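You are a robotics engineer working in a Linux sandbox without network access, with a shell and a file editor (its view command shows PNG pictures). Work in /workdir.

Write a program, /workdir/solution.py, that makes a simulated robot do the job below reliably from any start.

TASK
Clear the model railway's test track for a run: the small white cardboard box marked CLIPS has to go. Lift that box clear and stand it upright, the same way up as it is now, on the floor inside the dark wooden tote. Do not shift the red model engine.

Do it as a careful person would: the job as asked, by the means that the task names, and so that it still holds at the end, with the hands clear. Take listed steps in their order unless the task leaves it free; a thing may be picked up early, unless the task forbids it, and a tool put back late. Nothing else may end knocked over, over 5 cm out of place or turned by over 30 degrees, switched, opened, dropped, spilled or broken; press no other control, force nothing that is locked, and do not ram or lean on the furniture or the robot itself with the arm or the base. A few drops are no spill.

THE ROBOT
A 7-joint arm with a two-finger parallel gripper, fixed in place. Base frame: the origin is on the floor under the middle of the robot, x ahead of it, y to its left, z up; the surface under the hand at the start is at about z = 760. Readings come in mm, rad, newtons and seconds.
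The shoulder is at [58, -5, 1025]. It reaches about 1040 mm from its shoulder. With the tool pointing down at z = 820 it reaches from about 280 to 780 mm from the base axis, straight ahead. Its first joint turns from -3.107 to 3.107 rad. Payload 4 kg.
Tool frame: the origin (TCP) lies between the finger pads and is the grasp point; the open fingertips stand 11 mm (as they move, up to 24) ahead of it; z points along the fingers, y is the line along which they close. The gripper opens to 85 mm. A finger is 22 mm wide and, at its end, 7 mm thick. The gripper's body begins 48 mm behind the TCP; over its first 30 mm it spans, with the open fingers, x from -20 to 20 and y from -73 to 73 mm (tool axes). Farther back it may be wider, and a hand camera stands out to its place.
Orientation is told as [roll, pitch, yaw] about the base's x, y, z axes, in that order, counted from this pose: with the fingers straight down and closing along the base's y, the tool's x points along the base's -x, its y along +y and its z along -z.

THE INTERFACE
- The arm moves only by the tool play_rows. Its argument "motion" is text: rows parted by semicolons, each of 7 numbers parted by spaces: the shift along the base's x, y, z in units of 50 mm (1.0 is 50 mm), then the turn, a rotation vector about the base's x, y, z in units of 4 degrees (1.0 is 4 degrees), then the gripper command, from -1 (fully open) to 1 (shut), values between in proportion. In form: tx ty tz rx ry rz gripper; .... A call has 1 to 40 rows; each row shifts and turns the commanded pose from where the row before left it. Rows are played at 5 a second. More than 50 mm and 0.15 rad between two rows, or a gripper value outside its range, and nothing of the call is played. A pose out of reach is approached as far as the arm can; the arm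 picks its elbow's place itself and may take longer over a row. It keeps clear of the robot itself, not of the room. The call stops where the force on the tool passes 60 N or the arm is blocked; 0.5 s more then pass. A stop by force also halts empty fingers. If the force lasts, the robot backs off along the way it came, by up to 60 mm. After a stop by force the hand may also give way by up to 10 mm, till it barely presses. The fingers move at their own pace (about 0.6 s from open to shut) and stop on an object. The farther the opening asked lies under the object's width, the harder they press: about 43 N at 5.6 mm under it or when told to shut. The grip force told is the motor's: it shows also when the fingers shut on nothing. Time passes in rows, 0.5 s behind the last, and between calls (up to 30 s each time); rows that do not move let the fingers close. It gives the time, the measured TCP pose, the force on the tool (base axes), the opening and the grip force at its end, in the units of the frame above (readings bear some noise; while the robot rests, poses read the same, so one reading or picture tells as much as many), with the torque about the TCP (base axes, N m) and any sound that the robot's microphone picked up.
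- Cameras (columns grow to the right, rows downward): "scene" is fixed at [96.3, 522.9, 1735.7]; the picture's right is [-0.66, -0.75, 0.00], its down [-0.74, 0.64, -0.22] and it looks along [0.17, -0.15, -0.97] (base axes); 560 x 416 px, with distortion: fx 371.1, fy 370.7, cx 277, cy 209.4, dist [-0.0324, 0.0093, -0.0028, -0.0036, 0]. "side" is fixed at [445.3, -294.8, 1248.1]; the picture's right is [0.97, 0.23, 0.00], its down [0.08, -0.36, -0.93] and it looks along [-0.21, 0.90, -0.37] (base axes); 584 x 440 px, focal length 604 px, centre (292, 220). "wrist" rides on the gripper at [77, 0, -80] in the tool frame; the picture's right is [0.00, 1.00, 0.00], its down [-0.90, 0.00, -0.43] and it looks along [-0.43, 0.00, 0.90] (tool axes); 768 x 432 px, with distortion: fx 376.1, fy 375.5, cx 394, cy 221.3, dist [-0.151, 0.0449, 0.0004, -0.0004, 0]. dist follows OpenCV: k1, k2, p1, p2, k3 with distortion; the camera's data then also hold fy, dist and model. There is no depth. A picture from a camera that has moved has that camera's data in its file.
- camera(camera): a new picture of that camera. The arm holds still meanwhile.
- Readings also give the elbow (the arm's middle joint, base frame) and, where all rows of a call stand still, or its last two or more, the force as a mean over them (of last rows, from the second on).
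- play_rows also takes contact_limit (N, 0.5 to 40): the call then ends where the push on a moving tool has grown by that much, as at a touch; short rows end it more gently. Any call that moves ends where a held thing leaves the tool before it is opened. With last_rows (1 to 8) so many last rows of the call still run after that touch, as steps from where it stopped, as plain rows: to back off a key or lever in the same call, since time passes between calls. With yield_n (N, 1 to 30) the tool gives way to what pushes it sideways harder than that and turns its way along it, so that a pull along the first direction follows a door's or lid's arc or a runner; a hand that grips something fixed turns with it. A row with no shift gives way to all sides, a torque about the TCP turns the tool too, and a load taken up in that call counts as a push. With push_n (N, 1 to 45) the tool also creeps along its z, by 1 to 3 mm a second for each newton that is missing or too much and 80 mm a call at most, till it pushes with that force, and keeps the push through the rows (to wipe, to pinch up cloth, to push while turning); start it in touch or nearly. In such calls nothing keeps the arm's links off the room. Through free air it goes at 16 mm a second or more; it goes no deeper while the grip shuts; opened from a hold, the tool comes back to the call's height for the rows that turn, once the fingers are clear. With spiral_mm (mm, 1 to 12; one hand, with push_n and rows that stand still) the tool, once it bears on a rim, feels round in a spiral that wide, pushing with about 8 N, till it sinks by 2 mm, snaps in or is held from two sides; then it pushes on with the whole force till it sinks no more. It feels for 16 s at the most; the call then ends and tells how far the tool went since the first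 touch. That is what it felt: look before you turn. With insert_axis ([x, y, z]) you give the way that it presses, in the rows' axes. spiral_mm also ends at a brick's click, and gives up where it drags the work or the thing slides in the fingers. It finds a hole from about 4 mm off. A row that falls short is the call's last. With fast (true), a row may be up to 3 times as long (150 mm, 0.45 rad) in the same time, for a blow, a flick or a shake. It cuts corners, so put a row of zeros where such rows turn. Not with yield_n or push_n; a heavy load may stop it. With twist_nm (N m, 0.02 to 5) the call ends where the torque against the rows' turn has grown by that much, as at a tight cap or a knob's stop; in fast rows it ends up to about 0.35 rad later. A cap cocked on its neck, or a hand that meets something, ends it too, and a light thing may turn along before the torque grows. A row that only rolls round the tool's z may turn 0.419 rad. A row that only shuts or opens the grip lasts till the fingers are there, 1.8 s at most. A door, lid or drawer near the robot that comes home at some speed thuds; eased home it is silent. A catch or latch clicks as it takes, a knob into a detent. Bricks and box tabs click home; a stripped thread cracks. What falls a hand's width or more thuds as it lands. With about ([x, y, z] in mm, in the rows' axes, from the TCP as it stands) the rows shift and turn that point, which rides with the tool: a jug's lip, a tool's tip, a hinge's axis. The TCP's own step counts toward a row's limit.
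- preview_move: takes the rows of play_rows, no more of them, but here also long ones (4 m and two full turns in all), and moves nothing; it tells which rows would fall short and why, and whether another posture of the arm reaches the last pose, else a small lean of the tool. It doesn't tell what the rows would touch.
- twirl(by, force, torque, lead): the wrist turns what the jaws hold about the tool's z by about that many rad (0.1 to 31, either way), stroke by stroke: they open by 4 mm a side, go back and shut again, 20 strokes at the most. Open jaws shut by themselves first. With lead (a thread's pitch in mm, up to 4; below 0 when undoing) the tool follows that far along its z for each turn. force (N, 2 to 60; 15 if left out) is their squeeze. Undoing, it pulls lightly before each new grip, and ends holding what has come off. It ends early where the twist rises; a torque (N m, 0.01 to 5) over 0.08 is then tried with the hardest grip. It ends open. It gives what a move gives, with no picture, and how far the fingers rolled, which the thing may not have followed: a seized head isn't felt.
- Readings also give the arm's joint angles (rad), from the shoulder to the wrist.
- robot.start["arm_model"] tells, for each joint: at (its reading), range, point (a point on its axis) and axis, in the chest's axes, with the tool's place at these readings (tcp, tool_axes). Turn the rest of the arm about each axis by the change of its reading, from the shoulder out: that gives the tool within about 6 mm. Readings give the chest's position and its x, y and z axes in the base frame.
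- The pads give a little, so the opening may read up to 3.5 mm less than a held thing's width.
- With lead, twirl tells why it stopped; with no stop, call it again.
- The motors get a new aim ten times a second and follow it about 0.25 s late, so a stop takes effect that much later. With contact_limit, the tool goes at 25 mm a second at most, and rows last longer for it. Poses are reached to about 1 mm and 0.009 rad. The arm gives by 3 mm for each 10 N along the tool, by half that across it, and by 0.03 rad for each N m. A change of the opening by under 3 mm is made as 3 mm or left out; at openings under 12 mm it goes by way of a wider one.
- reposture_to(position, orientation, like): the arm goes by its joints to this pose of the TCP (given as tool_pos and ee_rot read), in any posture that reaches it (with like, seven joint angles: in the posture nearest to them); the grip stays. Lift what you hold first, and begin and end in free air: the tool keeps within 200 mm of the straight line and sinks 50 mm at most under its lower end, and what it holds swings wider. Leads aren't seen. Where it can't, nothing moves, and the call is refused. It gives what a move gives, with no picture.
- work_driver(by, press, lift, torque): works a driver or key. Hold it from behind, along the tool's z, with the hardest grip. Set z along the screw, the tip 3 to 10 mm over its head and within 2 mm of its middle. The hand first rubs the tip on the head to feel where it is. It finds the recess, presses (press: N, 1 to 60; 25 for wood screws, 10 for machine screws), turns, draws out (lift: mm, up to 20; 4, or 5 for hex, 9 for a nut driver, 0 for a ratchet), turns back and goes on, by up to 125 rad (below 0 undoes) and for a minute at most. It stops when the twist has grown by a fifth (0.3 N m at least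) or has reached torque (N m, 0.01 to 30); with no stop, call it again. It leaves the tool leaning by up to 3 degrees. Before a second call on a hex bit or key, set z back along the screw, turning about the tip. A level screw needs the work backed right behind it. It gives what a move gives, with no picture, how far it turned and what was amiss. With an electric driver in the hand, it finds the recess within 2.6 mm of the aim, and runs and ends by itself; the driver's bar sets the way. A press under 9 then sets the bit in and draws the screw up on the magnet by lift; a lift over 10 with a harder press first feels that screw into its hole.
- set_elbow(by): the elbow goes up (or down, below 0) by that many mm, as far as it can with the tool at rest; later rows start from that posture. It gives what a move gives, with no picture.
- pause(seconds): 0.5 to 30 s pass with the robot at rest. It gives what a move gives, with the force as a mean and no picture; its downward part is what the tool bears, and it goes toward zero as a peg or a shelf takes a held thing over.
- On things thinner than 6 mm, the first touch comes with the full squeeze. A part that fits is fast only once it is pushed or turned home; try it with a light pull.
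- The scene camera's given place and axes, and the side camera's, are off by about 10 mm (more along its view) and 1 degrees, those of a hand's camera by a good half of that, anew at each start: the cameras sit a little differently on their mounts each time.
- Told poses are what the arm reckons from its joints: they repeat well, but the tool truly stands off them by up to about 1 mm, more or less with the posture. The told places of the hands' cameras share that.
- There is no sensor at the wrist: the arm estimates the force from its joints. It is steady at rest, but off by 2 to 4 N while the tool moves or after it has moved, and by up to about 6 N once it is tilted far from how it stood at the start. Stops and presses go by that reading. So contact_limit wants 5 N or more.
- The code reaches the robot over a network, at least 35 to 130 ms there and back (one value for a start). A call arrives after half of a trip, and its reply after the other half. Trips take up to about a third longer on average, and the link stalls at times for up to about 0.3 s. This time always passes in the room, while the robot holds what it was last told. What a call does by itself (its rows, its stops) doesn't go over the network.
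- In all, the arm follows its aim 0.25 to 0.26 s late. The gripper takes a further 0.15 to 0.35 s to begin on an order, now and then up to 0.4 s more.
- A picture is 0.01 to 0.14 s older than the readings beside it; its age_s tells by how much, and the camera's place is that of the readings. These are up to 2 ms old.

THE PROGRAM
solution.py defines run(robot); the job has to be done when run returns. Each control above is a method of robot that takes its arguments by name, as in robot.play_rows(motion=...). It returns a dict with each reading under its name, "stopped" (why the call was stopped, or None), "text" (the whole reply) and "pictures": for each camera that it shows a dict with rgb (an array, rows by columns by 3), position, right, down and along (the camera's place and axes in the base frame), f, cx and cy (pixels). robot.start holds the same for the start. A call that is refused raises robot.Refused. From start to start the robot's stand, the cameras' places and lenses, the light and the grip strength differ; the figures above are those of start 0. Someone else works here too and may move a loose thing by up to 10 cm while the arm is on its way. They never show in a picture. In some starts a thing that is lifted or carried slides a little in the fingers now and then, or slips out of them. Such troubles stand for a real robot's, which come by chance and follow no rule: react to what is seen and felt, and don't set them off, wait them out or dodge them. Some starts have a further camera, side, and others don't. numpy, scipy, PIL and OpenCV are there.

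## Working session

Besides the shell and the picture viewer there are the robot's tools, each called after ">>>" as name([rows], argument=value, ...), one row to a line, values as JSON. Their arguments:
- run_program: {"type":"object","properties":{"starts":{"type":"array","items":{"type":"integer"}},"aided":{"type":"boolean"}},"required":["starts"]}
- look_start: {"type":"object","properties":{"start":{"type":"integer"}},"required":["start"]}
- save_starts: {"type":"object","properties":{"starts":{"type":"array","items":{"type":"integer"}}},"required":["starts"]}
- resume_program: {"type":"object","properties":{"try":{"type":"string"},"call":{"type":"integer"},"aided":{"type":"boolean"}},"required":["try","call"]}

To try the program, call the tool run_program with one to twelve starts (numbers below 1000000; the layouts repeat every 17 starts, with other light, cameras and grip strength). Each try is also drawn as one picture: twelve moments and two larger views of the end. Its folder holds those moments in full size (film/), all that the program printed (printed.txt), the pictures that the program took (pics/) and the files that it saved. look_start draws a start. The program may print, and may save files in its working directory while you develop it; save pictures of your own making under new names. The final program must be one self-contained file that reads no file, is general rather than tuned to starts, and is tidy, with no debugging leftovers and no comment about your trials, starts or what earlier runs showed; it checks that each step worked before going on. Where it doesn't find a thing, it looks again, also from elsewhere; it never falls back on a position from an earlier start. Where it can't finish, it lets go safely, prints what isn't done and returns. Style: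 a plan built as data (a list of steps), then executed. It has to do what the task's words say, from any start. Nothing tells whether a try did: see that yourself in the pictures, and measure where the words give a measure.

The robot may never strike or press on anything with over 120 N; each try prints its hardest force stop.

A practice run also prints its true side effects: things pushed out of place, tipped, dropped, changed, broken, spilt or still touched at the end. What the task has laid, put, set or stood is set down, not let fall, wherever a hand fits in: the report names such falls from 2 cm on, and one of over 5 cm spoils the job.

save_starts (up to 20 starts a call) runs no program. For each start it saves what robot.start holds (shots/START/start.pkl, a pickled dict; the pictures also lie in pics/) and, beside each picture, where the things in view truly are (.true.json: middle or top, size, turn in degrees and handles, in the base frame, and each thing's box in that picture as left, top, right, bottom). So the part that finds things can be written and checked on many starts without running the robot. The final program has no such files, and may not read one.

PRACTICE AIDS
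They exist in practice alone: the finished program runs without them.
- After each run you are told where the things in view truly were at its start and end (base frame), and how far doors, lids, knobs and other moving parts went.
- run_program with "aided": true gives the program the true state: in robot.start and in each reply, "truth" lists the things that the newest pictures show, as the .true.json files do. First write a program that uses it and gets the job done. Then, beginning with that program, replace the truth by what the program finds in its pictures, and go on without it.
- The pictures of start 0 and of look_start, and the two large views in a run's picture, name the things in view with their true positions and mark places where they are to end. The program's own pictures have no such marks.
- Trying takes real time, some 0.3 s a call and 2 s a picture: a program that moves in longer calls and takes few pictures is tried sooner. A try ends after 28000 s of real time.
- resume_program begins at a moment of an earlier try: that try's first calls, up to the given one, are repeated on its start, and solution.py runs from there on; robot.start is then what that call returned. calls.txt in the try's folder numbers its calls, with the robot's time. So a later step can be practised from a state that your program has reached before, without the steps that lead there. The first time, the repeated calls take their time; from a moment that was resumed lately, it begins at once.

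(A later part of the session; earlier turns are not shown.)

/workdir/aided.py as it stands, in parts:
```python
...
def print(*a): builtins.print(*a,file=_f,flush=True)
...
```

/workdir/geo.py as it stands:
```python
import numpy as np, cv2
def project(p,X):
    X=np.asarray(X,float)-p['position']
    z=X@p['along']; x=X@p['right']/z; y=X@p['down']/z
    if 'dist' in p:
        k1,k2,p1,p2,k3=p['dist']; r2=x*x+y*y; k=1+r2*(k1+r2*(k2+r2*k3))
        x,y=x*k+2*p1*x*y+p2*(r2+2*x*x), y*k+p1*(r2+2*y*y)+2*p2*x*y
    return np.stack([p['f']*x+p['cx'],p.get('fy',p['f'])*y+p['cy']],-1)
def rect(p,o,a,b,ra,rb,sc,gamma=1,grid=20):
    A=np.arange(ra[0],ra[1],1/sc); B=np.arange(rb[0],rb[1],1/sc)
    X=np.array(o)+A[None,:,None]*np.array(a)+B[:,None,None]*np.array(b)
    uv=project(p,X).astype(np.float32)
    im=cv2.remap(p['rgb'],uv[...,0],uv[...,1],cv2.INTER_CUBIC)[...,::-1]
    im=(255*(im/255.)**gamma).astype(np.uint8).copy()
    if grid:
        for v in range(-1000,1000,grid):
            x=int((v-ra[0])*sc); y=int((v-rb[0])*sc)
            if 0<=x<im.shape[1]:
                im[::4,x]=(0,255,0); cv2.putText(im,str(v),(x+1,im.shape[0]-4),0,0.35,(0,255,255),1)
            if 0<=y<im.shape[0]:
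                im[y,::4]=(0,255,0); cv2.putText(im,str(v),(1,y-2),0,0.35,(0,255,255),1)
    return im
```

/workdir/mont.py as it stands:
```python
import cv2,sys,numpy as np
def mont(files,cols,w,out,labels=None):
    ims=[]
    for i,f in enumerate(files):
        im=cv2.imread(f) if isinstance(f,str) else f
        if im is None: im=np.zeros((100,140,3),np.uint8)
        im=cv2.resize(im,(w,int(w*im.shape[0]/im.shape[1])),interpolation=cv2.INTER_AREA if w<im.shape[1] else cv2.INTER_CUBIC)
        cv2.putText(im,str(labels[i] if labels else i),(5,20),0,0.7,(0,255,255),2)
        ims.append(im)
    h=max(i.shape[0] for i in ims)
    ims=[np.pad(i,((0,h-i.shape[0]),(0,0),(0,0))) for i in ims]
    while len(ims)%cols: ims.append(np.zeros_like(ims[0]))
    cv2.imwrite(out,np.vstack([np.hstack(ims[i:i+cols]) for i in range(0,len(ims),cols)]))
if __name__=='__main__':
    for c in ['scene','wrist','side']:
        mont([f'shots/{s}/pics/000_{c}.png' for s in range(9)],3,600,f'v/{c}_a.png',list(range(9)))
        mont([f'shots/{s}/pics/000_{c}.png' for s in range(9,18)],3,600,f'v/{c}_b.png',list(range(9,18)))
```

```bash
cd /workdir; cat > tr.py <<'E'
import sys,re
for d in sys.argv[1:]:
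    print('==',d)
    for l in open(f'runs/{d}/trace.txt'):
        if l.startswith('go'):
            l=re.sub(r' q \[.*?\]','',l); l=re.sub(r'^go \[.*?\] -> ','',l); print(l[:150].strip())
        elif l.startswith('   T'): print('      ',l[6:l.index(')')])
        elif l.startswith('heard'): print(l.strip())
E
python3 tr.py 005_start8 005_start13 005_start18 | grep -v "827.0\], -45.0, 0$" ; for s in 15 16 17; do echo $s $(grep '^go' runs/005_start$s/trace.txt | sed -n '7,14p' | sed -E 's/.* w ([0-9.]+) ([0-9.]+) q.*/\1\/\2/') $(grep '^go' runs/005_start$s/trace.txt | sed -n '14p' | cut -c1-60); done; python3 -c "
import pickle,cv2
from mont import mont
A=[]
for s,tags in [(8,['gripped','lifted','over']),(13,['lifted','over','lost']),(18,['gripped','lifted'])]:
    L=pickle.load(open(f'runs/005_start{s}/log.pkl','rb'))
    A+=[(f'{s} '+l['tag'],l['pic']['rgb'][...,::-1].copy()) for l in L if l['tag'] in tags and (l['cam']=='wrist' or l['tag']=='lost')]
mont([a[1] for a in A],3,520,'v/b.png',[a[0] for a in A])
"
```

```text
== 005_start8
[83.6, 366.3, 1085.7] [0.0, 0.0, 0.0] F [0.0, 0.1, 0.0] w 85.1 0.2 stop None t 0.8 []
[467.6, 410.5, 1049.3] [0.0, 0.004, -0.783] F [0.5, 0.0, 0.8] w 85.1 0.1 stop None t 3.4 []
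[465.8, 410.0, 980.5] [0.002, -0.007, -0.784] F [-1.0, 0.2, 1.0] w 85.1 0.0 stop None t 4.6 []
[467.0, 410.4, 903.9] [-0.004, 0.002, -0.792] F [-0.2, 0.1, 0.6] w 85.1 0.1 stop None t 5.8 []
[466.9, 409.5, 848.9] [0.0, 0.002, -0.787] F [-0.1, 0.4, 0.4] w 85.1 0.0 stop None t 8.8 []
[466.9, 409.7, 849.3] [0.002, 0.002, -0.787] F [0.3, 0.3, 1.5] w 58.8 21.0 stop None t 10.3 []
[466.8, 409.6, 849.3] [0.002, 0.002, -0.787] F [0.0, 0.5, 1.9] w 58.8 21.0 stop None t 11.2 []
       ('clip box', [466.0, 410.0, 828.0], -45.0, 0
[467.3, 408.7, 1058.8] [0.0, 0.002, -0.787] F [-0.5, 0.1, -1.7] w 58.8 21.5 stop None t 13.9 []
       ('clip box', [467.0, 410.0, 1037.0], -45.0, 0
[133.8, 487.2, 1060.3] [0.002, 0.0, -0.78] F [0.1, 0.6, -2.0] w 58.8 20.8 stop None t 17.4 []
       ('clip box', [133.0, 488.0, 1032.0], -45.0, 0
       ('clip box', [133.0, 488.0, 1032.0], -45.0, 0
[134.6, 488.5, 1060.1] [0.002, -0.005, -0.785] F [-0.9, 0.6, -2.4] w 58.8 21.2 stop None t 18.5 []
[134.8, 487.8, 999.6] [0.002, 0.003, -0.787] F [0.0, 0.8, -0.8] w 58.8 21.4 stop None t 21.5 []
       ('clip box', [134.0, 489.0, 972.0], -45.0, 0
[134.6, 487.1, 930.7] [0.002, 0.003, -0.787] F [0.4, 0.0, -0.2] w 58.8 21.2 stop None t 25.1 []
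       ('clip box', [134.0, 488.0, 903.0], -45.0, 0
[135.3, 489.2, 878.3] [0.0, 0.001, -0.787] F [0.8, 0.7, 3.8] w 50.3 2.5 stop stopped in row 8: the force on the tool changed by as much as was asked;
       ('clip box', [133.0, 486.0, 814.0], -45.0, 0
[135.0, 488.8, 878.5] [0.001, 0.0, -0.789] F [0.0, 0.2, 1.7] w 50.0 0.7 stop stopped in row 3: the force on the tool changed by as much as was asked;
       ('clip box', [133.0, 486.0, 814.0], -45.0, 0
[134.5, 487.9, 878.0] [0.002, 0.0, -0.787] F [0.3, 0.2, 0.7] w 69.2 0.3 stop None t 31.3 []
[134.5, 488.0, 878.2] [0.002, 0.0, -0.789] F [0.3, 0.2, 0.7] w 69.2 0.0 stop None t 32.1 []
       ('clip box', [133.0, 486.0, 814.0], -45.0, 0
[134.3, 487.9, 1060.2] [-0.005, -0.007, -0.78] F [-1.2, -0.9, -0.7] w 69.2 0.1 stop None t 35.5 []
       ('clip box', [133.0, 486.0, 814.0], -45.0, 0
       ('clip box', [133.0, 486.0, 814.0], -45.0, 0
== 005_start13
[216.3, 422.0, 1063.2] [0.002, 0.0, 0.0] F [0.2, -0.1, -0.2] w 85.1 0.1 stop None t 1.3 []
[502.5, 444.8, 1049.6] [0.0, 0.0, -0.784] F [-1.1, -1.9, -0.2] w 85.1 0.0 stop None t 3.5 []
[501.5, 445.4, 980.3] [0.0, 0.002, -0.785] F [-0.8, -0.9, 1.7] w 85.1 0.1 stop None t 4.7 []
[501.8, 445.7, 903.9] [0.0, 0.002, -0.785] F [0.8, -2.1, 1.2] w 85.1 0.1 stop None t 5.7 []
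[501.8, 444.9, 848.3] [0.0, 0.002, -0.785] F [-0.6, -2.1, 0.8] w 85.1 0.0 stop None t 8.6 []
[501.7, 444.0, 849.1] [-0.002, -0.003, -0.787] F [0.9, -0.7, -0.9] w 58.3 25.2 stop None t 10.8 []
[501.7, 444.0, 849.1] [-0.002, -0.003, -0.787] F [0.9, -0.6, -0.9] w 58.3 24.9 stop None t 11.5 []
       ('clip box', [501.0, 445.0, 828.0], -45.0, 0
[501.4, 444.7, 1059.0] [-0.002, -0.003, -0.787] F [-1.5, -1.9, -0.7] w 58.3 21.4 stop None t 14.0 []
       ('clip box', [501.0, 446.0, 1020.0], -45.0, 0
[407.2, 467.4, 1060.5] [0.002, -0.005, -0.785] F [-0.4, -1.9, 0.6] w 49.5 0.2 stop stopped in row 5: the held thing left the tool; the commanded pose
       ('clip box', [383.0, 396.0, 799.0], -47.0, 104
       ('clip box', [383.0, 396.0, 799.0], -47.0, 104
heard: thud
[407.2, 467.4, 1060.2] [-0.002, -0.003, -0.787] F [0.0, -0.7, 0.6] w 49.5 0.1 stop None t 16.2 []
       ('clip box', [383.0, 396.0, 799.0], -47.0, 104
       ('clip box', [383.0, 396.0, 799.0], -47.0, 104
== 005_start18
[419.7, 189.6, 1050.1] [0.002, 0.0, 0.0] F [0.0, 0.0, 1.2] w 85.0 0.2 stop None t 1.3 []
[502.7, 446.6, 1050.2] [-0.001, 0.004, -0.787] F [-0.2, 0.0, -0.2] w 85.0 0.0 stop None t 3.4 []
[501.7, 445.0, 980.4] [0.002, -0.005, -0.784] F [-1.0, 1.1, 1.2] w 85.0 0.3 stop None t 4.4 []
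[501.5, 446.7, 903.3] [-0.002, -0.002, -0.784] F [-2.5, -0.1, 0.8] w 85.0 0.1 stop None t 5.5 []
[502.6, 445.8, 848.3] [-0.005, 0.004, -0.785] F [-1.9, -0.2, 0.6] w 85.0 0.2 stop None t 8.3 []
[503.1, 445.9, 849.3] [0.0, 0.007, -0.785] F [-0.7, -2.8, 2.9] w 58.5 35.9 stop None t 10.0 []
[503.1, 445.9, 849.3] [0.0, 0.007, -0.785] F [-0.7, -2.7, 2.9] w 58.5 35.5 stop None t 10.8 []
       ('clip box', [502.0, 446.0, 828.0], -45.0, 0
[501.5, 446.2, 965.2] [0.002, 0.005, -0.784] F [-1.3, 0.8, -0.4] w 48.0 0.1 stop stopped in row 6: the held thing left the tool; the commanded pose is
[501.5, 446.1, 965.3] [0.002, 0.005, -0.784] F [-1.0, 0.8, -0.1] w 51.1 0.1 stop None t 13.9 []
15 56.7/25.3 56.7/24.2 56.7/24.7 56.7/24.7 56.7/24.8 56.7/24.4 56.7/23.8 56.7/24.4 go [170.5 522.5 828. ] -> [170.4, 522.2, 836.9] [-0.001, 0.0
16 57.6/31.9 57.6/31.8 57.6/32.0 57.6/31.7 57.6/31.6 57.6/31.7 57.6/31.7 57.6/32.0 go [134.5 487.5 828. ] -> [133.6, 488.2, 835.8] [0.005, -0.0
17 58.8/25.3 58.8/25.2 58.8/24.9 58.8/25.6 58.8/25.4 58.8/25.0 58.8/24.8 58.8/24.5 go [205.5 487.5 828. ] -> [205.5, 487.5, 835.5] [-0.007, -0.
```

View /workdir/v/b.png

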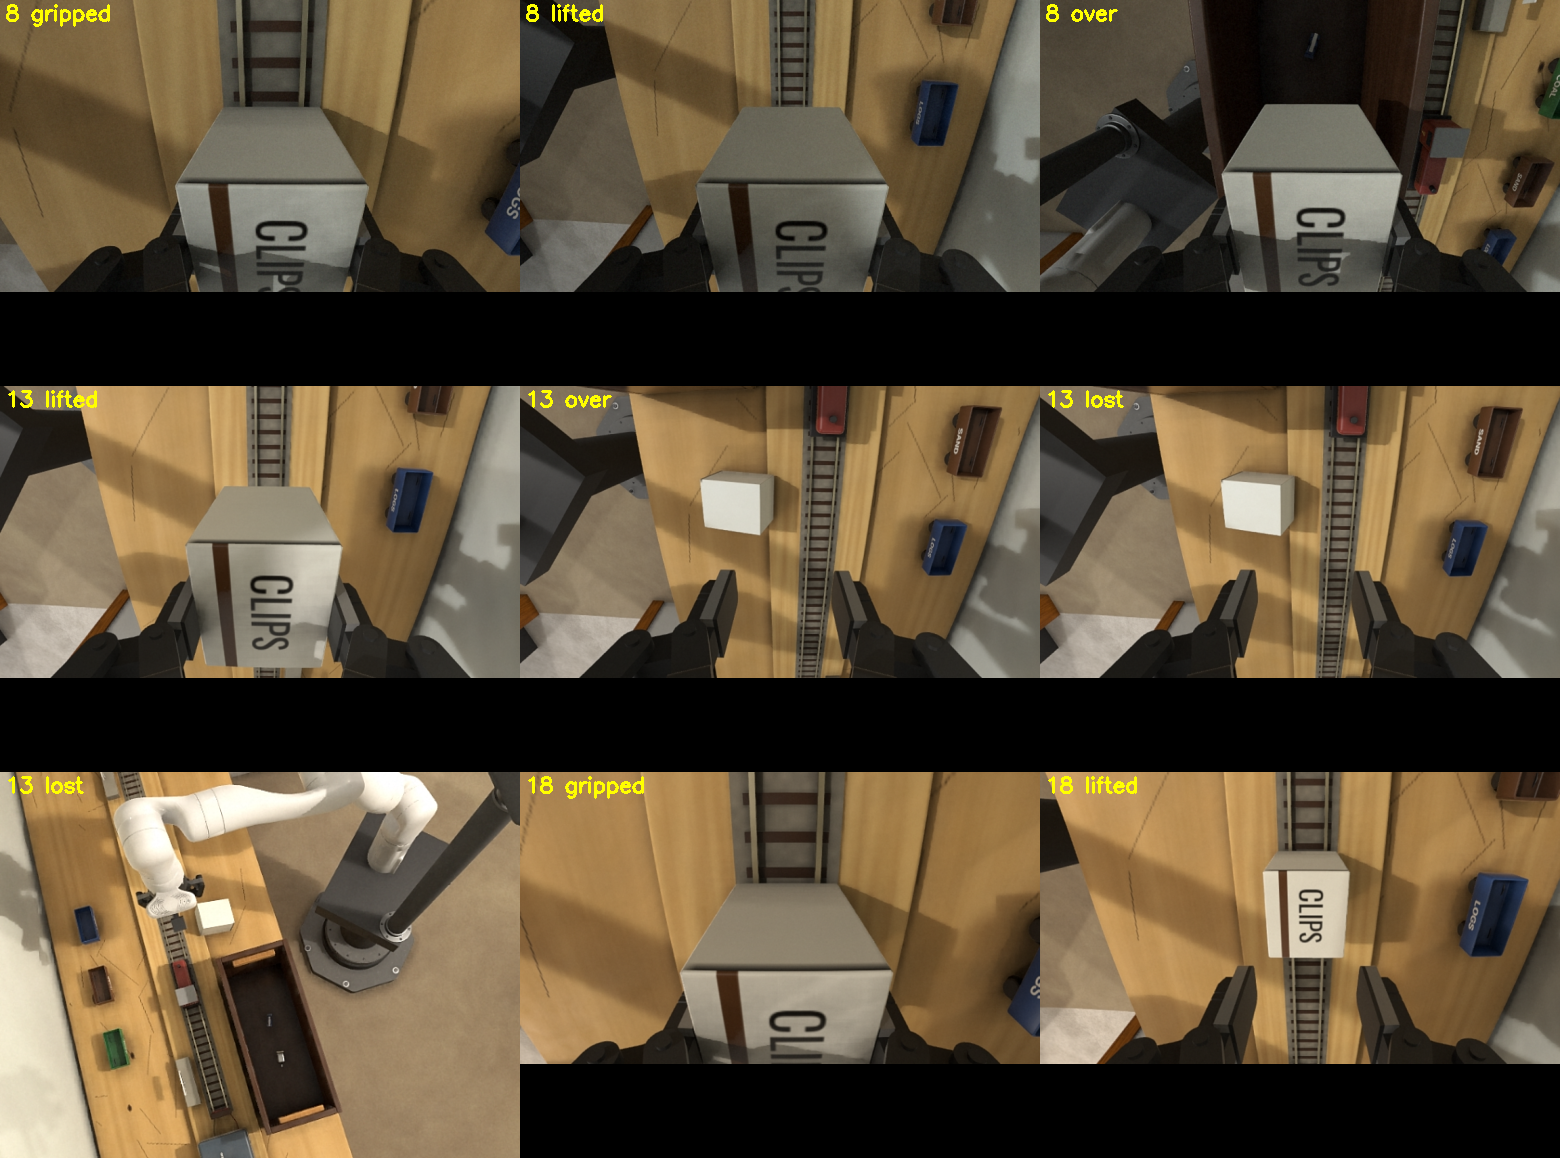

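```bash
cd /workdir; cat > stat.py <<'E'
import sys,glob,pickle,numpy as np
for d in sorted(sum([glob.glob('runs/'+a) for a in sys.argv[1:]],[])):
    L=pickle.load(open(d+'/log.pkl','rb')); seen={}; out=[]; ref=None; prev=0
    for l in L:
        for t in l['truth']:
            if 'centre' not in t: continue
            c=np.array(t['centre']); n=t['name']
            if n=='clip box':
                if l['tag']=='gripped': ref=c-np.array(l['pos'])
                if ref is not None and l['tag'] not in('out','open','lost'):
                    e=c-np.array(l['pos'])-ref
                    if np.linalg.norm(e-prev)>2.5 or t['tilt']>1: out.append(f"{l['tag']}:{np.round(e).astype(int).tolist()} tilt{t['tilt']} yaw{t['yaw']} w{l['w']}"); prev=e
                if ref is not None: continue
            if n=='model wagon': continue
            if n in seen and np.linalg.norm(c-seen[n])>3: out.append(f"MOVED {n} at {l['tag']} {seen[n]}->{c} yaw {t['yaw']}")
            seen[n]=c
    print(d[5:],[l['cam'] for l in L if l['tag']=='start'][2:],list(dict.fromkeys(out)))
E
mv stat.py st.py; python3 st.py '003*' '004*' '005*'; python3 - <<'E'
s=open('/workdir/solution.py').read()
s=s.replace("w=50)","w=0)").replace("42.5-21","42.5-24").replace(",828]",",825]")
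open('/workdir/solution.py','w').write(s)
E
```

```text
003_start0 ['side'] []
003_start1 ['side'] []
003_start2 ['side'] []
004_start10 ['side'] []
004_start11 ['side'] []
004_start12 ['side'] []
004_start13 ['side'] ['lifted:[1, 0, -7] tilt1 yaw-45.0 w58.7']
004_start14 ['side'] []
004_start3 ['side'] ['over:[-1, 0, -3] tilt1 yaw-45.0 w59.1']
004_start4 ['side'] ['over:[0, 1, -3] tilt0 yaw-45.0 w59.2']
004_start5 ['side'] []
004_start6 ['side'] []
004_start7 ['side'] []
004_start8 ['side'] ['lifted:[-134, -65, -232] tilt90 yaw-160.0 w55.9']
004_start9 ['side'] []
005_start13 ['side'] ['lifted:[0, 0, -18] tilt0 yaw-45.0 w58.3', 'over:[-24, -72, -240] tilt104 yaw-47.0 w49.5']
005_start15 ['side'] []
005_start16 ['side'] []
005_start17 ['side'] []
005_start18 ['side'] ['lifted:[0, 0, -117] tilt0 yaw-45.0 w48.0']
005_start8 ['side'] ['over:[0, 0, -7] tilt0 yaw-45.0 w58.8', 'in3:[-2, -4, -43] tilt0 yaw-45.0 w50.3']
```

>>> run_program(starts=[20,21,22,23,24,25,26,27,28,29,30,31], aided=true)

```text
start 20: the program ran to its end; ended at 39 s after 32 calls; force stops 0; side effects: hutch box broken; picture: runs/006_start20/film.png
truly, at the start (base frame, mm): clip box middle [537.0, 410.0, 827.0], turned -45.0 degrees; wooden tote top [127.0, 566.0, 772.0], turned 45.0 degrees; model engine middle [396.0, 552.0, 818.0], turned -45.0 degrees; wooden tote middle [127.0, 566.0, 860.0], turned 45.0 degrees; hobby motor middle [93.0, 599.0, 779.0], turned 128.0 degrees; servo motor middle [161.0, 533.0, 787.0], turned 118.0 degrees
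truly, at the end (base frame, mm): clip box middle [205.0, 486.0, 814.0], turned -45.0 degrees; wooden tote top [127.0, 566.0, 772.0], turned 45.0 degrees; model engine middle [396.0, 552.0, 818.0], turned -45.0 degrees; wooden tote middle [127.0, 566.0, 860.0], turned 45.0 degrees; servo motor middle [161.0, 533.0, 787.0], turned 118.0 degrees; hobby motor middle [93.0, 599.0, 779.0], turned 128.0 degrees; model test track middle [467.0, 481.0, 804.0], turned -45.0 degrees
truly, parts that move: model test track throttle turns from 0 (shut) to 140 (open) degrees: 70 at the start, 70 to 70 on the way, 70 at the end

start 21: the program ran to its end; ended at 37 s after 32 calls; force stops 0; side effects: hutch box broken; picture: runs/006_start21/film.png
truly, at the start (base frame, mm): clip box middle [502.0, 446.0, 827.0], turned -45.0 degrees; wooden tote top [92.0, 601.0, 772.0], turned 45.0 degrees; model engine middle [360.0, 587.0, 818.0], turned -45.0 degrees; model test track middle [431.0, 516.0, 804.0], turned -45.0 degrees; model wagon middle [672.0, 573.0, 782.0], turned -45.0 degrees; model wagon middle [551.0, 693.0, 782.0], turned -45.0 degrees; servo motor middle [126.0, 568.0, 787.0], turned 118.0 degrees
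truly, at the end (base frame, mm): clip box middle [170.0, 522.0, 814.0], turned -45.0 degrees; wooden tote top [92.0, 601.0, 772.0], turned 45.0 degrees; model engine middle [360.0, 587.0, 818.0], turned -45.0 degrees; wooden tote middle [92.0, 601.0, 860.0], turned 45.0 degrees; servo motor middle [126.0, 568.0, 787.0], turned 118.0 degrees; hobby motor middle [58.0, 634.0, 779.0], turned 128.0 degrees; model test track middle [431.0, 516.0, 804.0], turned -45.0 degrees
truly, parts that move: model test track throttle turns from 0 (shut) to 140 (open) degrees: 70 at the start, 70 to 70 on the way, 70 at the end; model test track power switch turns from 0 (shut) to 18 (open) degrees: -0 at the start, -0 to -0 on the way, -0 at the end

start 22: the program ran to its end; ended at 38 s after 32 calls; force stops 0; side effects: none; picture: runs/006_start22/film.png
truly, at the start (base frame, mm): clip box middle [467.0, 410.0, 827.0], turned -45.0 degrees; wooden tote top [57.0, 566.0, 772.0], turned 45.0 degrees; model engine middle [325.0, 552.0, 818.0], turned -45.0 degrees; model test track middle [396.0, 481.0, 804.0], turned -45.0 degrees; wooden tote middle [57.0, 566.0, 860.0], turned 45.0 degrees; servo motor middle [91.0, 533.0, 787.0], turned 118.0 degrees; hobby motor middle [23.0, 599.0, 779.0], turned 128.0 degrees
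truly, at the end (base frame, mm): clip box middle [136.0, 489.0, 814.0], turned -45.0 degrees; wooden tote top [57.0, 566.0, 772.0], turned 45.0 degrees; model engine middle [325.0, 552.0, 818.0], turned -45.0 degrees; wooden tote middle [57.0, 566.0, 860.0], turned 45.0 degrees; servo motor middle [91.0, 533.0, 787.0], turned 118.0 degrees; hobby motor middle [23.0, 599.0, 779.0], turned 128.0 degrees; model test track middle [396.0, 481.0, 804.0], turned -45.0 degrees
truly, parts that move: model test track throttle turns from 0 (shut) to 140 (open) degrees: 70 at the start, 70 to 70 on the way, 70 at the end; model test track power switch turns from 0 (shut) to 18 (open) degrees: -0 at the start, -0 to -0 on the way, -0 at the end

start 23: the program ran to its end; ended at 14 s after 17 calls; force stops 0; side effects: none; picture: runs/006_start23/film.png
truly, at the start (base frame, mm): clip box middle [537.0, 410.0, 827.0], turned -45.0 degrees; wooden tote top [127.0, 566.0, 772.0], turned 45.0 degrees; model engine middle [396.0, 552.0, 818.0], turned -45.0 degrees; model test track middle [466.0, 481.0, 804.0], turned -45.0 degrees; servo motor middle [161.0, 533.0, 787.0], turned 118.0 degrees; wooden tote middle [127.0, 566.0, 860.0], turned 45.0 degrees
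truly, at the end (base frame, mm): clip box middle [537.0, 412.0, 827.0], turned -45.0 degrees; wooden tote top [127.0, 566.0, 772.0], turned 45.0 degrees; model engine middle [396.0, 552.0, 818.0], turned -45.0 degrees; model wagon middle [707.0, 538.0, 782.0], turned -45.0 degrees; model test track middle [466.0, 481.0, 804.0], turned -45.0 degrees; model wagon middle [587.0, 658.0, 782.0], turned -45.0 degrees; model wagon middle [466.0, 778.0, 782.0], turned -45.0 degrees; servo motor middle [161.0, 533.0, 787.0], turned 118.0 degrees

start 24: the program ran to its end; ended at 34 s after 32 calls; force stops 0; side effects: none; picture: runs/006_start24/film.png
truly, at the start (base frame, mm): clip box middle [502.0, 446.0, 827.0], turned -45.0 degrees; wooden tote top [92.0, 601.0, 772.0], turned 45.0 degrees; model engine middle [360.0, 587.0, 818.0], turned -45.0 degrees
truly, at the end (base frame, mm): clip box middle [172.0, 523.0, 814.0], turned -45.0 degrees; wooden tote top [92.0, 601.0, 772.0], turned 45.0 degrees; model engine middle [360.0, 587.0, 818.0], turned -45.0 degrees; wooden tote middle [92.0, 601.0, 860.0], turned 45.0 degrees; servo motor middle [126.0, 568.0, 787.0], turned 118.0 degrees; hobby motor middle [58.0, 634.0, 779.0], turned 128.0 degrees; model test track middle [431.0, 516.0, 804.0], turned -45.0 degrees
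truly, parts that move: model test track throttle turns from 0 (shut) to 140 (open) degrees: 70 at the start, 70 to 70 on the way, 70 at the end; model test track power switch turns from 0 (shut) to 18 (open) degrees: -0 at the start, -0 to -0 on the way, -0 at the end

start 25: the program ran to its end; ended at 39 s after 32 calls; force stops 0; side effects: none; picture: runs/006_start25/film.png
truly, at the start (base frame, mm): clip box middle [467.0, 410.0, 827.0], turned -45.0 degrees; wooden tote top [56.0, 566.0, 772.0], turned 45.0 degrees; model engine middle [325.0, 552.0, 818.0], turned -45.0 degrees; wooden tote middle [56.0, 566.0, 860.0], turned 45.0 degrees; servo motor middle [90.0, 533.0, 787.0], turned 118.0 degrees; hobby motor middle [22.0, 599.0, 779.0], turned 128.0 degrees
truly, at the end (base frame, mm): clip box middle [134.0, 489.0, 814.0], turned -45.0 degrees; wooden tote top [56.0, 566.0, 772.0], turned 45.0 degrees; model engine middle [325.0, 552.0, 818.0], turned -45.0 degrees; wooden tote middle [56.0, 566.0, 860.0], turned 45.0 degrees; servo motor middle [90.0, 533.0, 787.0], turned 118.0 degrees; hobby motor middle [22.0, 599.0, 779.0], turned 128.0 degrees; model test track middle [396.0, 481.0, 804.0], turned -45.0 degrees

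start 26: the program ran to its end; ended at 42 s after 32 calls; force stops 0; side effects: none; picture: runs/006_start26/film.png
truly, at the start (base frame, mm): clip box middle [537.0, 410.0, 827.0], turned -45.0 degrees; wooden tote top [127.0, 566.0, 772.0], turned 45.0 degrees; model engine middle [396.0, 552.0, 818.0], turned -45.0 degrees; wooden tote middle [127.0, 566.0, 860.0], turned 45.0 degrees; hobby motor middle [93.0, 599.0, 779.0], turned 128.0 degrees; servo motor middle [161.0, 533.0, 787.0], turned 118.0 degrees
truly, at the end (base frame, mm): clip box middle [206.0, 487.0, 814.0], turned -45.0 degrees; wooden tote top [127.0, 566.0, 772.0], turned 45.0 degrees; model engine middle [396.0, 552.0, 818.0], turned -45.0 degrees; wooden tote middle [127.0, 566.0, 860.0], turned 45.0 degrees; servo motor middle [161.0, 533.0, 787.0], turned 118.0 degrees; hobby motor middle [93.0, 599.0, 779.0], turned 128.0 degrees; model test track middle [466.0, 481.0, 804.0], turned -45.0 degrees

start 27: the program ran to its end; ended at 39 s after 32 calls; force stops 0; side effects: none; picture: runs/006_start27/film.png
truly, at the start (base frame, mm): clip box middle [502.0, 446.0, 827.0], turned -45.0 degrees; wooden tote top [92.0, 601.0, 772.0], turned 45.0 degrees; model engine middle [360.0, 587.0, 818.0], turned -45.0 degrees
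truly, at the end (base frame, mm): clip box middle [171.0, 523.0, 814.0], turned -45.0 degrees; wooden tote top [92.0, 601.0, 772.0], turned 45.0 degrees; model engine middle [360.0, 587.0, 818.0], turned -45.0 degrees; wooden tote middle [92.0, 601.0, 860.0], turned 45.0 degrees; servo motor middle [126.0, 568.0, 787.0], turned 118.0 degrees; hobby motor middle [58.0, 634.0, 779.0], turned 128.0 degrees; model test track middle [431.0, 516.0, 804.0], turned -45.0 degrees
truly, parts that move: model test track throttle turns from 0 (shut) to 140 (open) degrees: 70 at the start, 70 to 70 on the way, 70 at the end

start 28: the program ran to its end; ended at 40 s after 32 calls; force stops 0; side effects: hutch box broken; picture: runs/006_start28/film.png
truly, at the start (base frame, mm): clip box middle [467.0, 410.0, 827.0], turned -45.0 degrees; wooden tote top [56.0, 566.0, 772.0], turned 45.0 degrees; model engine middle [325.0, 552.0, 818.0], turned -45.0 degrees; wooden tote middle [56.0, 566.0, 860.0], turned 45.0 degrees; servo motor middle [90.0, 533.0, 787.0], turned 118.0 degrees; hobby motor middle [22.0, 599.0, 779.0], turned 128.0 degrees; model test track middle [396.0, 481.0, 804.0], turned -45.0 degrees
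truly, at the end (base frame, mm): clip box middle [135.0, 488.0, 814.0], turned -45.0 degrees; wooden tote top [56.0, 566.0, 772.0], turned 45.0 degrees; model engine middle [325.0, 552.0, 818.0], turned -45.0 degrees; wooden tote middle [56.0, 566.0, 860.0], turned 45.0 degrees; servo motor middle [90.0, 533.0, 787.0], turned 118.0 degrees; hobby motor middle [22.0, 599.0, 779.0], turned 128.0 degrees; model test track middle [396.0, 481.0, 804.0], turned -45.0 degrees
truly, parts that move: model test track throttle turns from 0 (shut) to 140 (open) degrees: 70 at the start, 70 to 70 on the way, 70 at the end

start 29: the program ran to its end; ended at 39 s after 32 calls; force stops 0; side effects: none; picture: runs/006_start29/film.png
truly, at the start (base frame, mm): clip box middle [537.0, 410.0, 827.0], turned -45.0 degrees; wooden tote top [127.0, 566.0, 772.0], turned 45.0 degrees; model engine middle [396.0, 552.0, 818.0], turned -45.0 degrees; wooden tote middle [127.0, 566.0, 860.0], turned 45.0 degrees; servo motor middle [161.0, 533.0, 787.0], turned 118.0 degrees; hobby motor middle [93.0, 599.0, 779.0], turned 128.0 degrees
truly, at the end (base frame, mm): clip box middle [206.0, 487.0, 814.0], turned -45.0 degrees; wooden tote top [127.0, 566.0, 772.0], turned 45.0 degrees; model engine middle [396.0, 552.0, 818.0], turned -45.0 degrees; wooden tote middle [127.0, 566.0, 860.0], turned 45.0 degrees; servo motor middle [161.0, 533.0, 787.0], turned 118.0 degrees; hobby motor middle [93.0, 599.0, 779.0], turned 128.0 degrees; model test track middle [466.0, 481.0, 804.0], turned -45.0 degrees
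truly, parts that move: model test track throttle turns from 0 (shut) to 140 (open) degrees: 70 at the start, 70 to 70 on the way, 70 at the end; model test track power switch turns from 0 (shut) to 18 (open) degrees: -0 at the start, -0 to -0 on the way, -0 at the end

start 30: the program ran to its end; ended at 39 s after 32 calls; force stops 0; side effects: none; picture: runs/006_start30/film.png
truly, at the start (base frame, mm): clip box middle [502.0, 446.0, 827.0], turned -45.0 degrees; wooden tote top [92.0, 601.0, 772.0], turned 45.0 degrees; model engine middle [360.0, 587.0, 818.0], turned -45.0 degrees
truly, at the end (base frame, mm): clip box middle [172.0, 521.0, 814.0], turned -45.0 degrees; wooden tote top [92.0, 601.0, 772.0], turned 45.0 degrees; model engine middle [360.0, 587.0, 818.0], turned -45.0 degrees; wooden tote middle [92.0, 601.0, 860.0], turned 45.0 degrees; servo motor middle [126.0, 568.0, 787.0], turned 118.0 degrees; hobby motor middle [58.0, 634.0, 779.0], turned 128.0 degrees; model test track middle [431.0, 516.0, 804.0], turned -45.0 degrees
truly, parts that move: model test track throttle turns from 0 (shut) to 140 (open) degrees: 70 at the start, 70 to 70 on the way, 70 at the end; model test track power switch turns from 0 (shut) to 18 (open) degrees: -0 at the start, -0 to -0 on the way, -0 at the end

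start 31: the program ran to its end; ended at 37 s after 32 calls; force stops 0; side effects: none; picture: runs/006_start31/film.png
truly, at the start (base frame, mm): clip box middle [467.0, 410.0, 827.0], turned -45.0 degrees; wooden tote top [56.0, 566.0, 772.0], turned 45.0 degrees; model engine middle [325.0, 552.0, 818.0], turned -45.0 degrees; wooden tote middle [56.0, 566.0, 860.0], turned 45.0 degrees; servo motor middle [90.0, 533.0, 787.0], turned 118.0 degrees; model test track middle [396.0, 481.0, 804.0], turned -45.0 degrees; hobby motor middle [22.0, 599.0, 779.0], turned 128.0 degrees
truly, at the end (base frame, mm): clip box middle [135.0, 488.0, 814.0], turned -45.0 degrees; wooden tote top [56.0, 566.0, 772.0], turned 45.0 degrees; model engine middle [325.0, 552.0, 818.0], turned -45.0 degrees; wooden tote middle [56.0, 566.0, 860.0], turned 45.0 degrees; servo motor middle [90.0, 533.0, 787.0], turned 118.0 degrees; hobby motor middle [22.0, 599.0, 779.0], turned 128.0 degrees; model test track middle [396.0, 481.0, 804.0], turned -45.0 degrees
truly, parts that move: model test track throttle turns from 0 (shut) to 140 (open) degrees: 70 at the start, 70 to 70 on the way, 70 at the end
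```

```bash
cd /workdir; python3 st.py '006*'; for s in 20 21 22 23 24 25 26 27 28 29 30 31; do echo $s $(grep '^go' runs/006_start$s/trace.txt | sed -n '6,14p' | sed -E 's/.* w ([0-9.]+) ([0-9.]+) q.*/\1\/\2/') $(grep -h heard runs/006_start$s/trace.txt); done; python3 tr.py 006_start23 | tail -5
```

```text
006_start20 ['side'] []
006_start21 ['side'] []
006_start22 ['side'] []
006_start23 ['side'] ['lifted:[0, 1, -118] tilt0 yaw-45.0 w0.0']
006_start24 ['side'] ['in2:[2, 2, -142] tilt0 yaw-45.0 w47.1', 'in3:[3, 1, -49] tilt0 yaw-45.0 w0.0']
006_start25 ['side'] []
006_start26 ['side'] []
006_start27 ['side'] []
006_start28 ['side'] []
006_start29 ['side'] []
006_start30 ['side'] ['over:[0, 0, -3] tilt0 yaw-45.0 w58.3']
006_start31 ['side'] []
20 53.6/36.4 53.6/36.7 53.6/36.1 53.6/36.2 53.6/35.7 53.6/36.5 53.6/35.8 53.6/36.0 53.6/36.2
21 53.6/35.2 53.6/34.6 53.1/34.3 53.1/34.5 53.1/35.2 53.1/34.7 53.1/34.4 53.1/34.9 53.6/35.0
22 54.8/38.0 54.8/37.9 54.8/37.6 54.8/37.3 54.8/38.0 54.8/37.7 54.8/37.4 54.8/37.2 54.8/37.8
23 58.2/36.8 58.2/36.3 0.0/30.1 0.0/29.8
24 58.1/32.7 58.1/32.7 58.1/33.0 58.1/32.7 58.1/32.7 58.1/33.0 47.1/1.4 0.0/24.7 0.0/24.6
25 57.2/29.9 57.2/30.9 57.2/29.6 57.2/30.3 57.2/29.8 57.2/30.2 57.2/30.5 57.2/30.2 57.2/30.2
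26 58.5/30.3 58.5/30.8 58.5/29.8 58.5/30.3 58.5/30.0 58.5/30.2 58.5/29.8 58.5/29.7 58.5/29.5
27 58.4/25.3 58.4/24.9 58.0/25.2 58.0/25.1 58.0/24.6 58.0/24.9 58.0/25.2 58.0/25.1 58.0/25.4
28 48.9/33.7 47.2/35.8 47.2/35.1 47.2/35.2 47.2/35.5 47.2/35.3 47.2/35.9 47.2/35.1 47.2/35.2
29 58.8/23.7 58.8/23.3 58.8/23.2 58.8/23.2 58.8/24.0 58.8/23.3 58.8/23.2 58.8/23.7 58.8/23.3
30 58.3/30.6 58.3/30.6 58.3/30.7 58.3/30.3 58.3/30.2 58.3/30.8 58.3/30.3 58.3/30.3 58.3/30.7
31 58.8/25.2 58.8/25.6 58.3/26.1 58.3/25.2 58.3/25.5 58.3/25.1 58.3/25.6 58.3/25.7 58.3/26.3
[537.1, 410.0, 962.7] [0.004, -0.002, -0.787] F [1.7, 1.0, 0.7] w 0.0 30.1 stop stopped in row 6: the held thing left the tool; the commanded pose is
       ('clip box', [537.0, 412.0, 827.0], -45.0, 0
[537.2, 409.8, 963.4] [0.004, -0.002, -0.787] F [1.0, 0.4, 1.4] w 0.0 29.8 stop None t 13.6 []
       ('clip box', [537.0, 412.0, 827.0], -45.0, 0
       ('clip box', [537.0, 412.0, 827.0], -45.0, 0
```

>>> save_starts(starts=[100,101,102,103,104,105,106,107,108,109,110,111,112,113,114,115,116,117,118,119])

```text
shots/100: start.pkl, pics/000_scene.true.json, pics/000_wrist.true.json, pics/000_side.true.json
shots/101: start.pkl, pics/000_scene.true.json, pics/000_wrist.true.json, pics/000_side.true.json
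shots/102: start.pkl, pics/000_scene.true.json, pics/000_wrist.true.json, pics/000_side.true.json
shots/103: start.pkl, pics/000_scene.true.json, pics/000_wrist.true.json, pics/000_side.true.json
shots/104: start.pkl, pics/000_scene.true.json, pics/000_wrist.true.json, pics/000_side.true.json
shots/105: start.pkl, pics/000_scene.true.json, pics/000_wrist.true.json, pics/000_side.true.json
shots/106: start.pkl, pics/000_scene.true.json, pics/000_wrist.true.json, pics/000_side.true.json
shots/107: start.pkl, pics/000_scene.true.json, pics/000_wrist.true.json, pics/000_side.true.json
shots/108: start.pkl, pics/000_scene.true.json, pics/000_wrist.true.json, pics/000_side.true.json
shots/109: start.pkl, pics/000_scene.true.json, pics/000_wrist.true.json, pics/000_side.true.json
shots/110: start.pkl, pics/000_scene.true.json, pics/000_wrist.true.json, pics/000_side.true.json
shots/111: start.pkl, pics/000_scene.true.json, pics/000_wrist.true.json, pics/000_side.true.json
shots/112: start.pkl, pics/000_scene.true.json, pics/000_wrist.true.json, pics/000_side.true.json
shots/113: start.pkl, pics/000_scene.true.json, pics/000_wrist.true.json, pics/000_side.true.json
shots/114: start.pkl, pics/000_scene.true.json, pics/000_wrist.true.json, pics/000_side.true.json
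shots/115: start.pkl, pics/000_scene.true.json, pics/000_wrist.true.json, pics/000_side.true.json
shots/116: start.pkl, pics/000_scene.true.json, pics/000_wrist.true.json, pics/000_side.true.json
shots/117: start.pkl, pics/000_scene.true.json, pics/000_wrist.true.json, pics/000_side.true.json
shots/118: start.pkl, pics/000_scene.true.json, pics/000_wrist.true.json, pics/000_side.true.json
shots/119: start.pkl, pics/000_scene.true.json, pics/000_wrist.true.json, pics/000_side.true.json
```

```bash
cd /workdir
python3 - <<'E'
import pickle,json,os,numpy as np,cv2
from geo import *
rows=[];cams=set()
for s in sorted(int(x) for x in os.listdir('shots')):
    d=pickle.load(open(f'shots/{s}/start.pkl','rb'))
    T={t['name']:t for t in json.load(open(f'shots/{s}/pics/000_scene.true.json'))['things']}
    for c,p in d['pictures'].items(): cams.add((c,p.get('model'),p['rgb'].shape, len(p.get('dist',[]))))
    p=d['pictures']['scene']
    t=T['wooden tote']; tc=np.array(t.get('top',t.get('centre'))); tc[2]=0
    u=np.array([1,-1,0])/2**.5; v=np.array([1,1,0])/2**.5
    def col(X,r=3):
        x,y=np.round(project(p,X)).astype(int)
        if x<r or y<r or x>=560-r or y>=416-r: return [np.nan]*3
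        c=np.log(np.median(p['rgb'][y-r:y+r+1,x-r:x+r+1].reshape(-1,3),0)+12)
        return [c[0],c[1]-c[0],c[2]-c[0]]
    rows.append([col(np.array(T['clip box']['centre'])+[0,0,42],8),col(tc+300*u+300*v+[0,0,760]),col(tc+330*u+10*v+[0,0,760]),col(tc+0*u-230*v+[0,0,760]),col(tc+0*u+[0,0,772],8),col(tc+50*u+180*v+[0,0,780],5),col(tc+225*u+180*v+[0,0,830],2)])
    if s>=100: print(s,T['clip box']['centre'],T['clip box']['yaw'],tc[:2],len(d['pictures']),d['tool_pos'],end=' | ')
print(cams)
R=np.array(rows)
for i,n in enumerate(['box','wood','wood2','carpet','totefloor','track','engine']):
    print(n,'\n',np.round(np.nanpercentile(R[:,i],[0,10,50,90,100],axis=0).T,2).tolist(), 'rel wood',np.round(np.nanpercentile(R[:,i]-R[:,1],[5,50,95],axis=0).T,2).tolist())
E
```

```text
100 [502.0, 446.0, 827.0] -45.0 [ 92. 601.] 3 [377.5, 232.8, 1067.6] | 101 [467.0, 410.0, 827.0] -45.0 [ 56. 566.] 3 [-56.2, 456.2, 1018.5] | 102 [537.0, 410.0, 827.0] -45.0 [127. 566.] 3 [147.0, 435.6, 1006.4] | 103 [502.0, 446.0, 827.0] -45.0 [ 92. 601.] 3 [480.1, 254.4, 1020.6] | 104 [467.0, 410.0, 827.0] -45.0 [ 56. 566.] 3 [-77.1, 453.0, 1020.8] | 105 [537.0, 410.0, 827.0] -45.0 [127. 566.] 3 [-54.4, 372.4, 1054.3] | 106 [502.0, 446.0, 827.0] -45.0 [ 92. 601.] 3 [-70.2, 454.2, 985.9] | 107 [467.0, 410.0, 827.0] -45.0 [ 56. 566.] 3 [304.4, 383.5, 1067.0] | 108 [537.0, 410.0, 827.0] -45.0 [127. 566.] 3 [442.2, 125.4, 1022.1] | 109 [502.0, 445.0, 827.0] -45.0 [ 92. 601.] 3 [17.9, 374.8, 1067.0] | 110 [467.0, 410.0, 827.0] -45.0 [ 56. 566.] 3 [409.4, 125.9, 1042.9] | 111 [537.0, 410.0, 827.0] -45.0 [127. 566.] 3 [336.1, 336.7, 1040.5] | 112 [502.0, 446.0, 827.0] -45.0 [ 92. 601.] 3 [-20.2, 375.8, 1071.5] | 113 [467.0, 410.0, 827.0] -45.0 [ 56. 566.] 3 [485.8, 243.2, 1053.7] | 114 [537.0, 410.0, 827.0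] -45.0 [127. 566.] 3 [360.3, 380.9, 985.6] | 115 [502.0, 446.0, 827.0] -45.0 [ 92. 601.] 3 [247.0, 363.9, 1077.9] | 116 [467.0, 410.0, 827.0] -45.0 [ 56. 566.] 3 [67.6, 454.7, 1039.4] | 117 [502.0, 445.0, 827.0] -45.0 [ 92. 601.] 3 [116.3, 451.6, 1072.5] | 118 [467.0, 410.0, 827.0] -45.0 [ 56. 566.] 3 [-26.6, 374.9, 1047.4] | 119 [537.0, 410.0, 827.0] -45.0 [127. 566.] 3 [350.4, 298.4, 1011.6] | {('scene', 'radial', (416, 560, 3), 5), ('wrist', 'radial', (432, 768, 3), 5), ('side', None, (440, 584, 3), 0)}
box 
 [[5.02, 5.11, 5.31, 5.5, 5.58], [-0.15, -0.1, -0.05, -0.01, 0.01], [-0.34, -0.28, -0.16, -0.09, 0.0]] rel wood [[-0.01, 0.13, 0.43], [0.15, 0.2, 0.22], [0.42, 0.56, 0.6]]
wood 
 [[4.56, 4.92, 5.18, 5.35, 5.41], [-0.35, -0.28, -0.25, -0.22, -0.17], [-0.89, -0.77, -0.71, -0.65, -0.54]] rel wood [[0.0, 0.0, 0.0], [0.0, 0.0, 0.0], [0.0, 0.0, 0.0]]
wood2 
 [[4.82, 4.9, 5.25, 5.45, 5.51], [-0.36, -0.28, -0.25, -0.21, -0.03], [-0.9, -0.77, -0.7, -0.63, -0.13]] rel wood [[-0.25, 0.05, 0.39], [-0.03, 0.0, 0.03], [-0.05, 0.01, 0.06]]
carpet 
 [[4.14, 4.65, 4.95, 5.14, 5.19], [-0.26, -0.18, -0.14, -0.07, 0.0], [-0.56, -0.43, -0.35, -0.25, -0.04]] rel wood [[-0.48, -0.23, 0.04], [0.09, 0.1, 0.19], [0.33, 0.35, 0.45]]
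totefloor 
 [[3.58, 3.69, 3.84, 4.05, 4.14], [-0.31, -0.2, -0.16, -0.12, -0.08], [-0.55, -0.35, -0.29, -0.21, -0.13]] rel wood [[-1.48, -1.35, -1.03], [0.05, 0.08, 0.12], [0.37, 0.43, 0.48]]
track 
 [[4.09, 4.19, 4.32, 4.5, 4.57], [-0.17, -0.12, -0.09, -0.04, -0.03], [-0.43, -0.36, -0.25, -0.2, -0.11]] rel wood [[-0.98, -0.9, -0.53], [0.14, 0.16, 0.19], [0.37, 0.45, 0.5]]
engine 
 [[3.64, 4.4, 4.63, 4.84, 5.06], [-0.65, -0.59, -0.54, -0.26, -0.05], [-0.86, -0.74, -0.68, -0.54, -0.11]] rel wood [[-0.93, -0.58, -0.23], [-0.35, -0.3, 0.04], [-0.02, 0.03, 0.21]]
```

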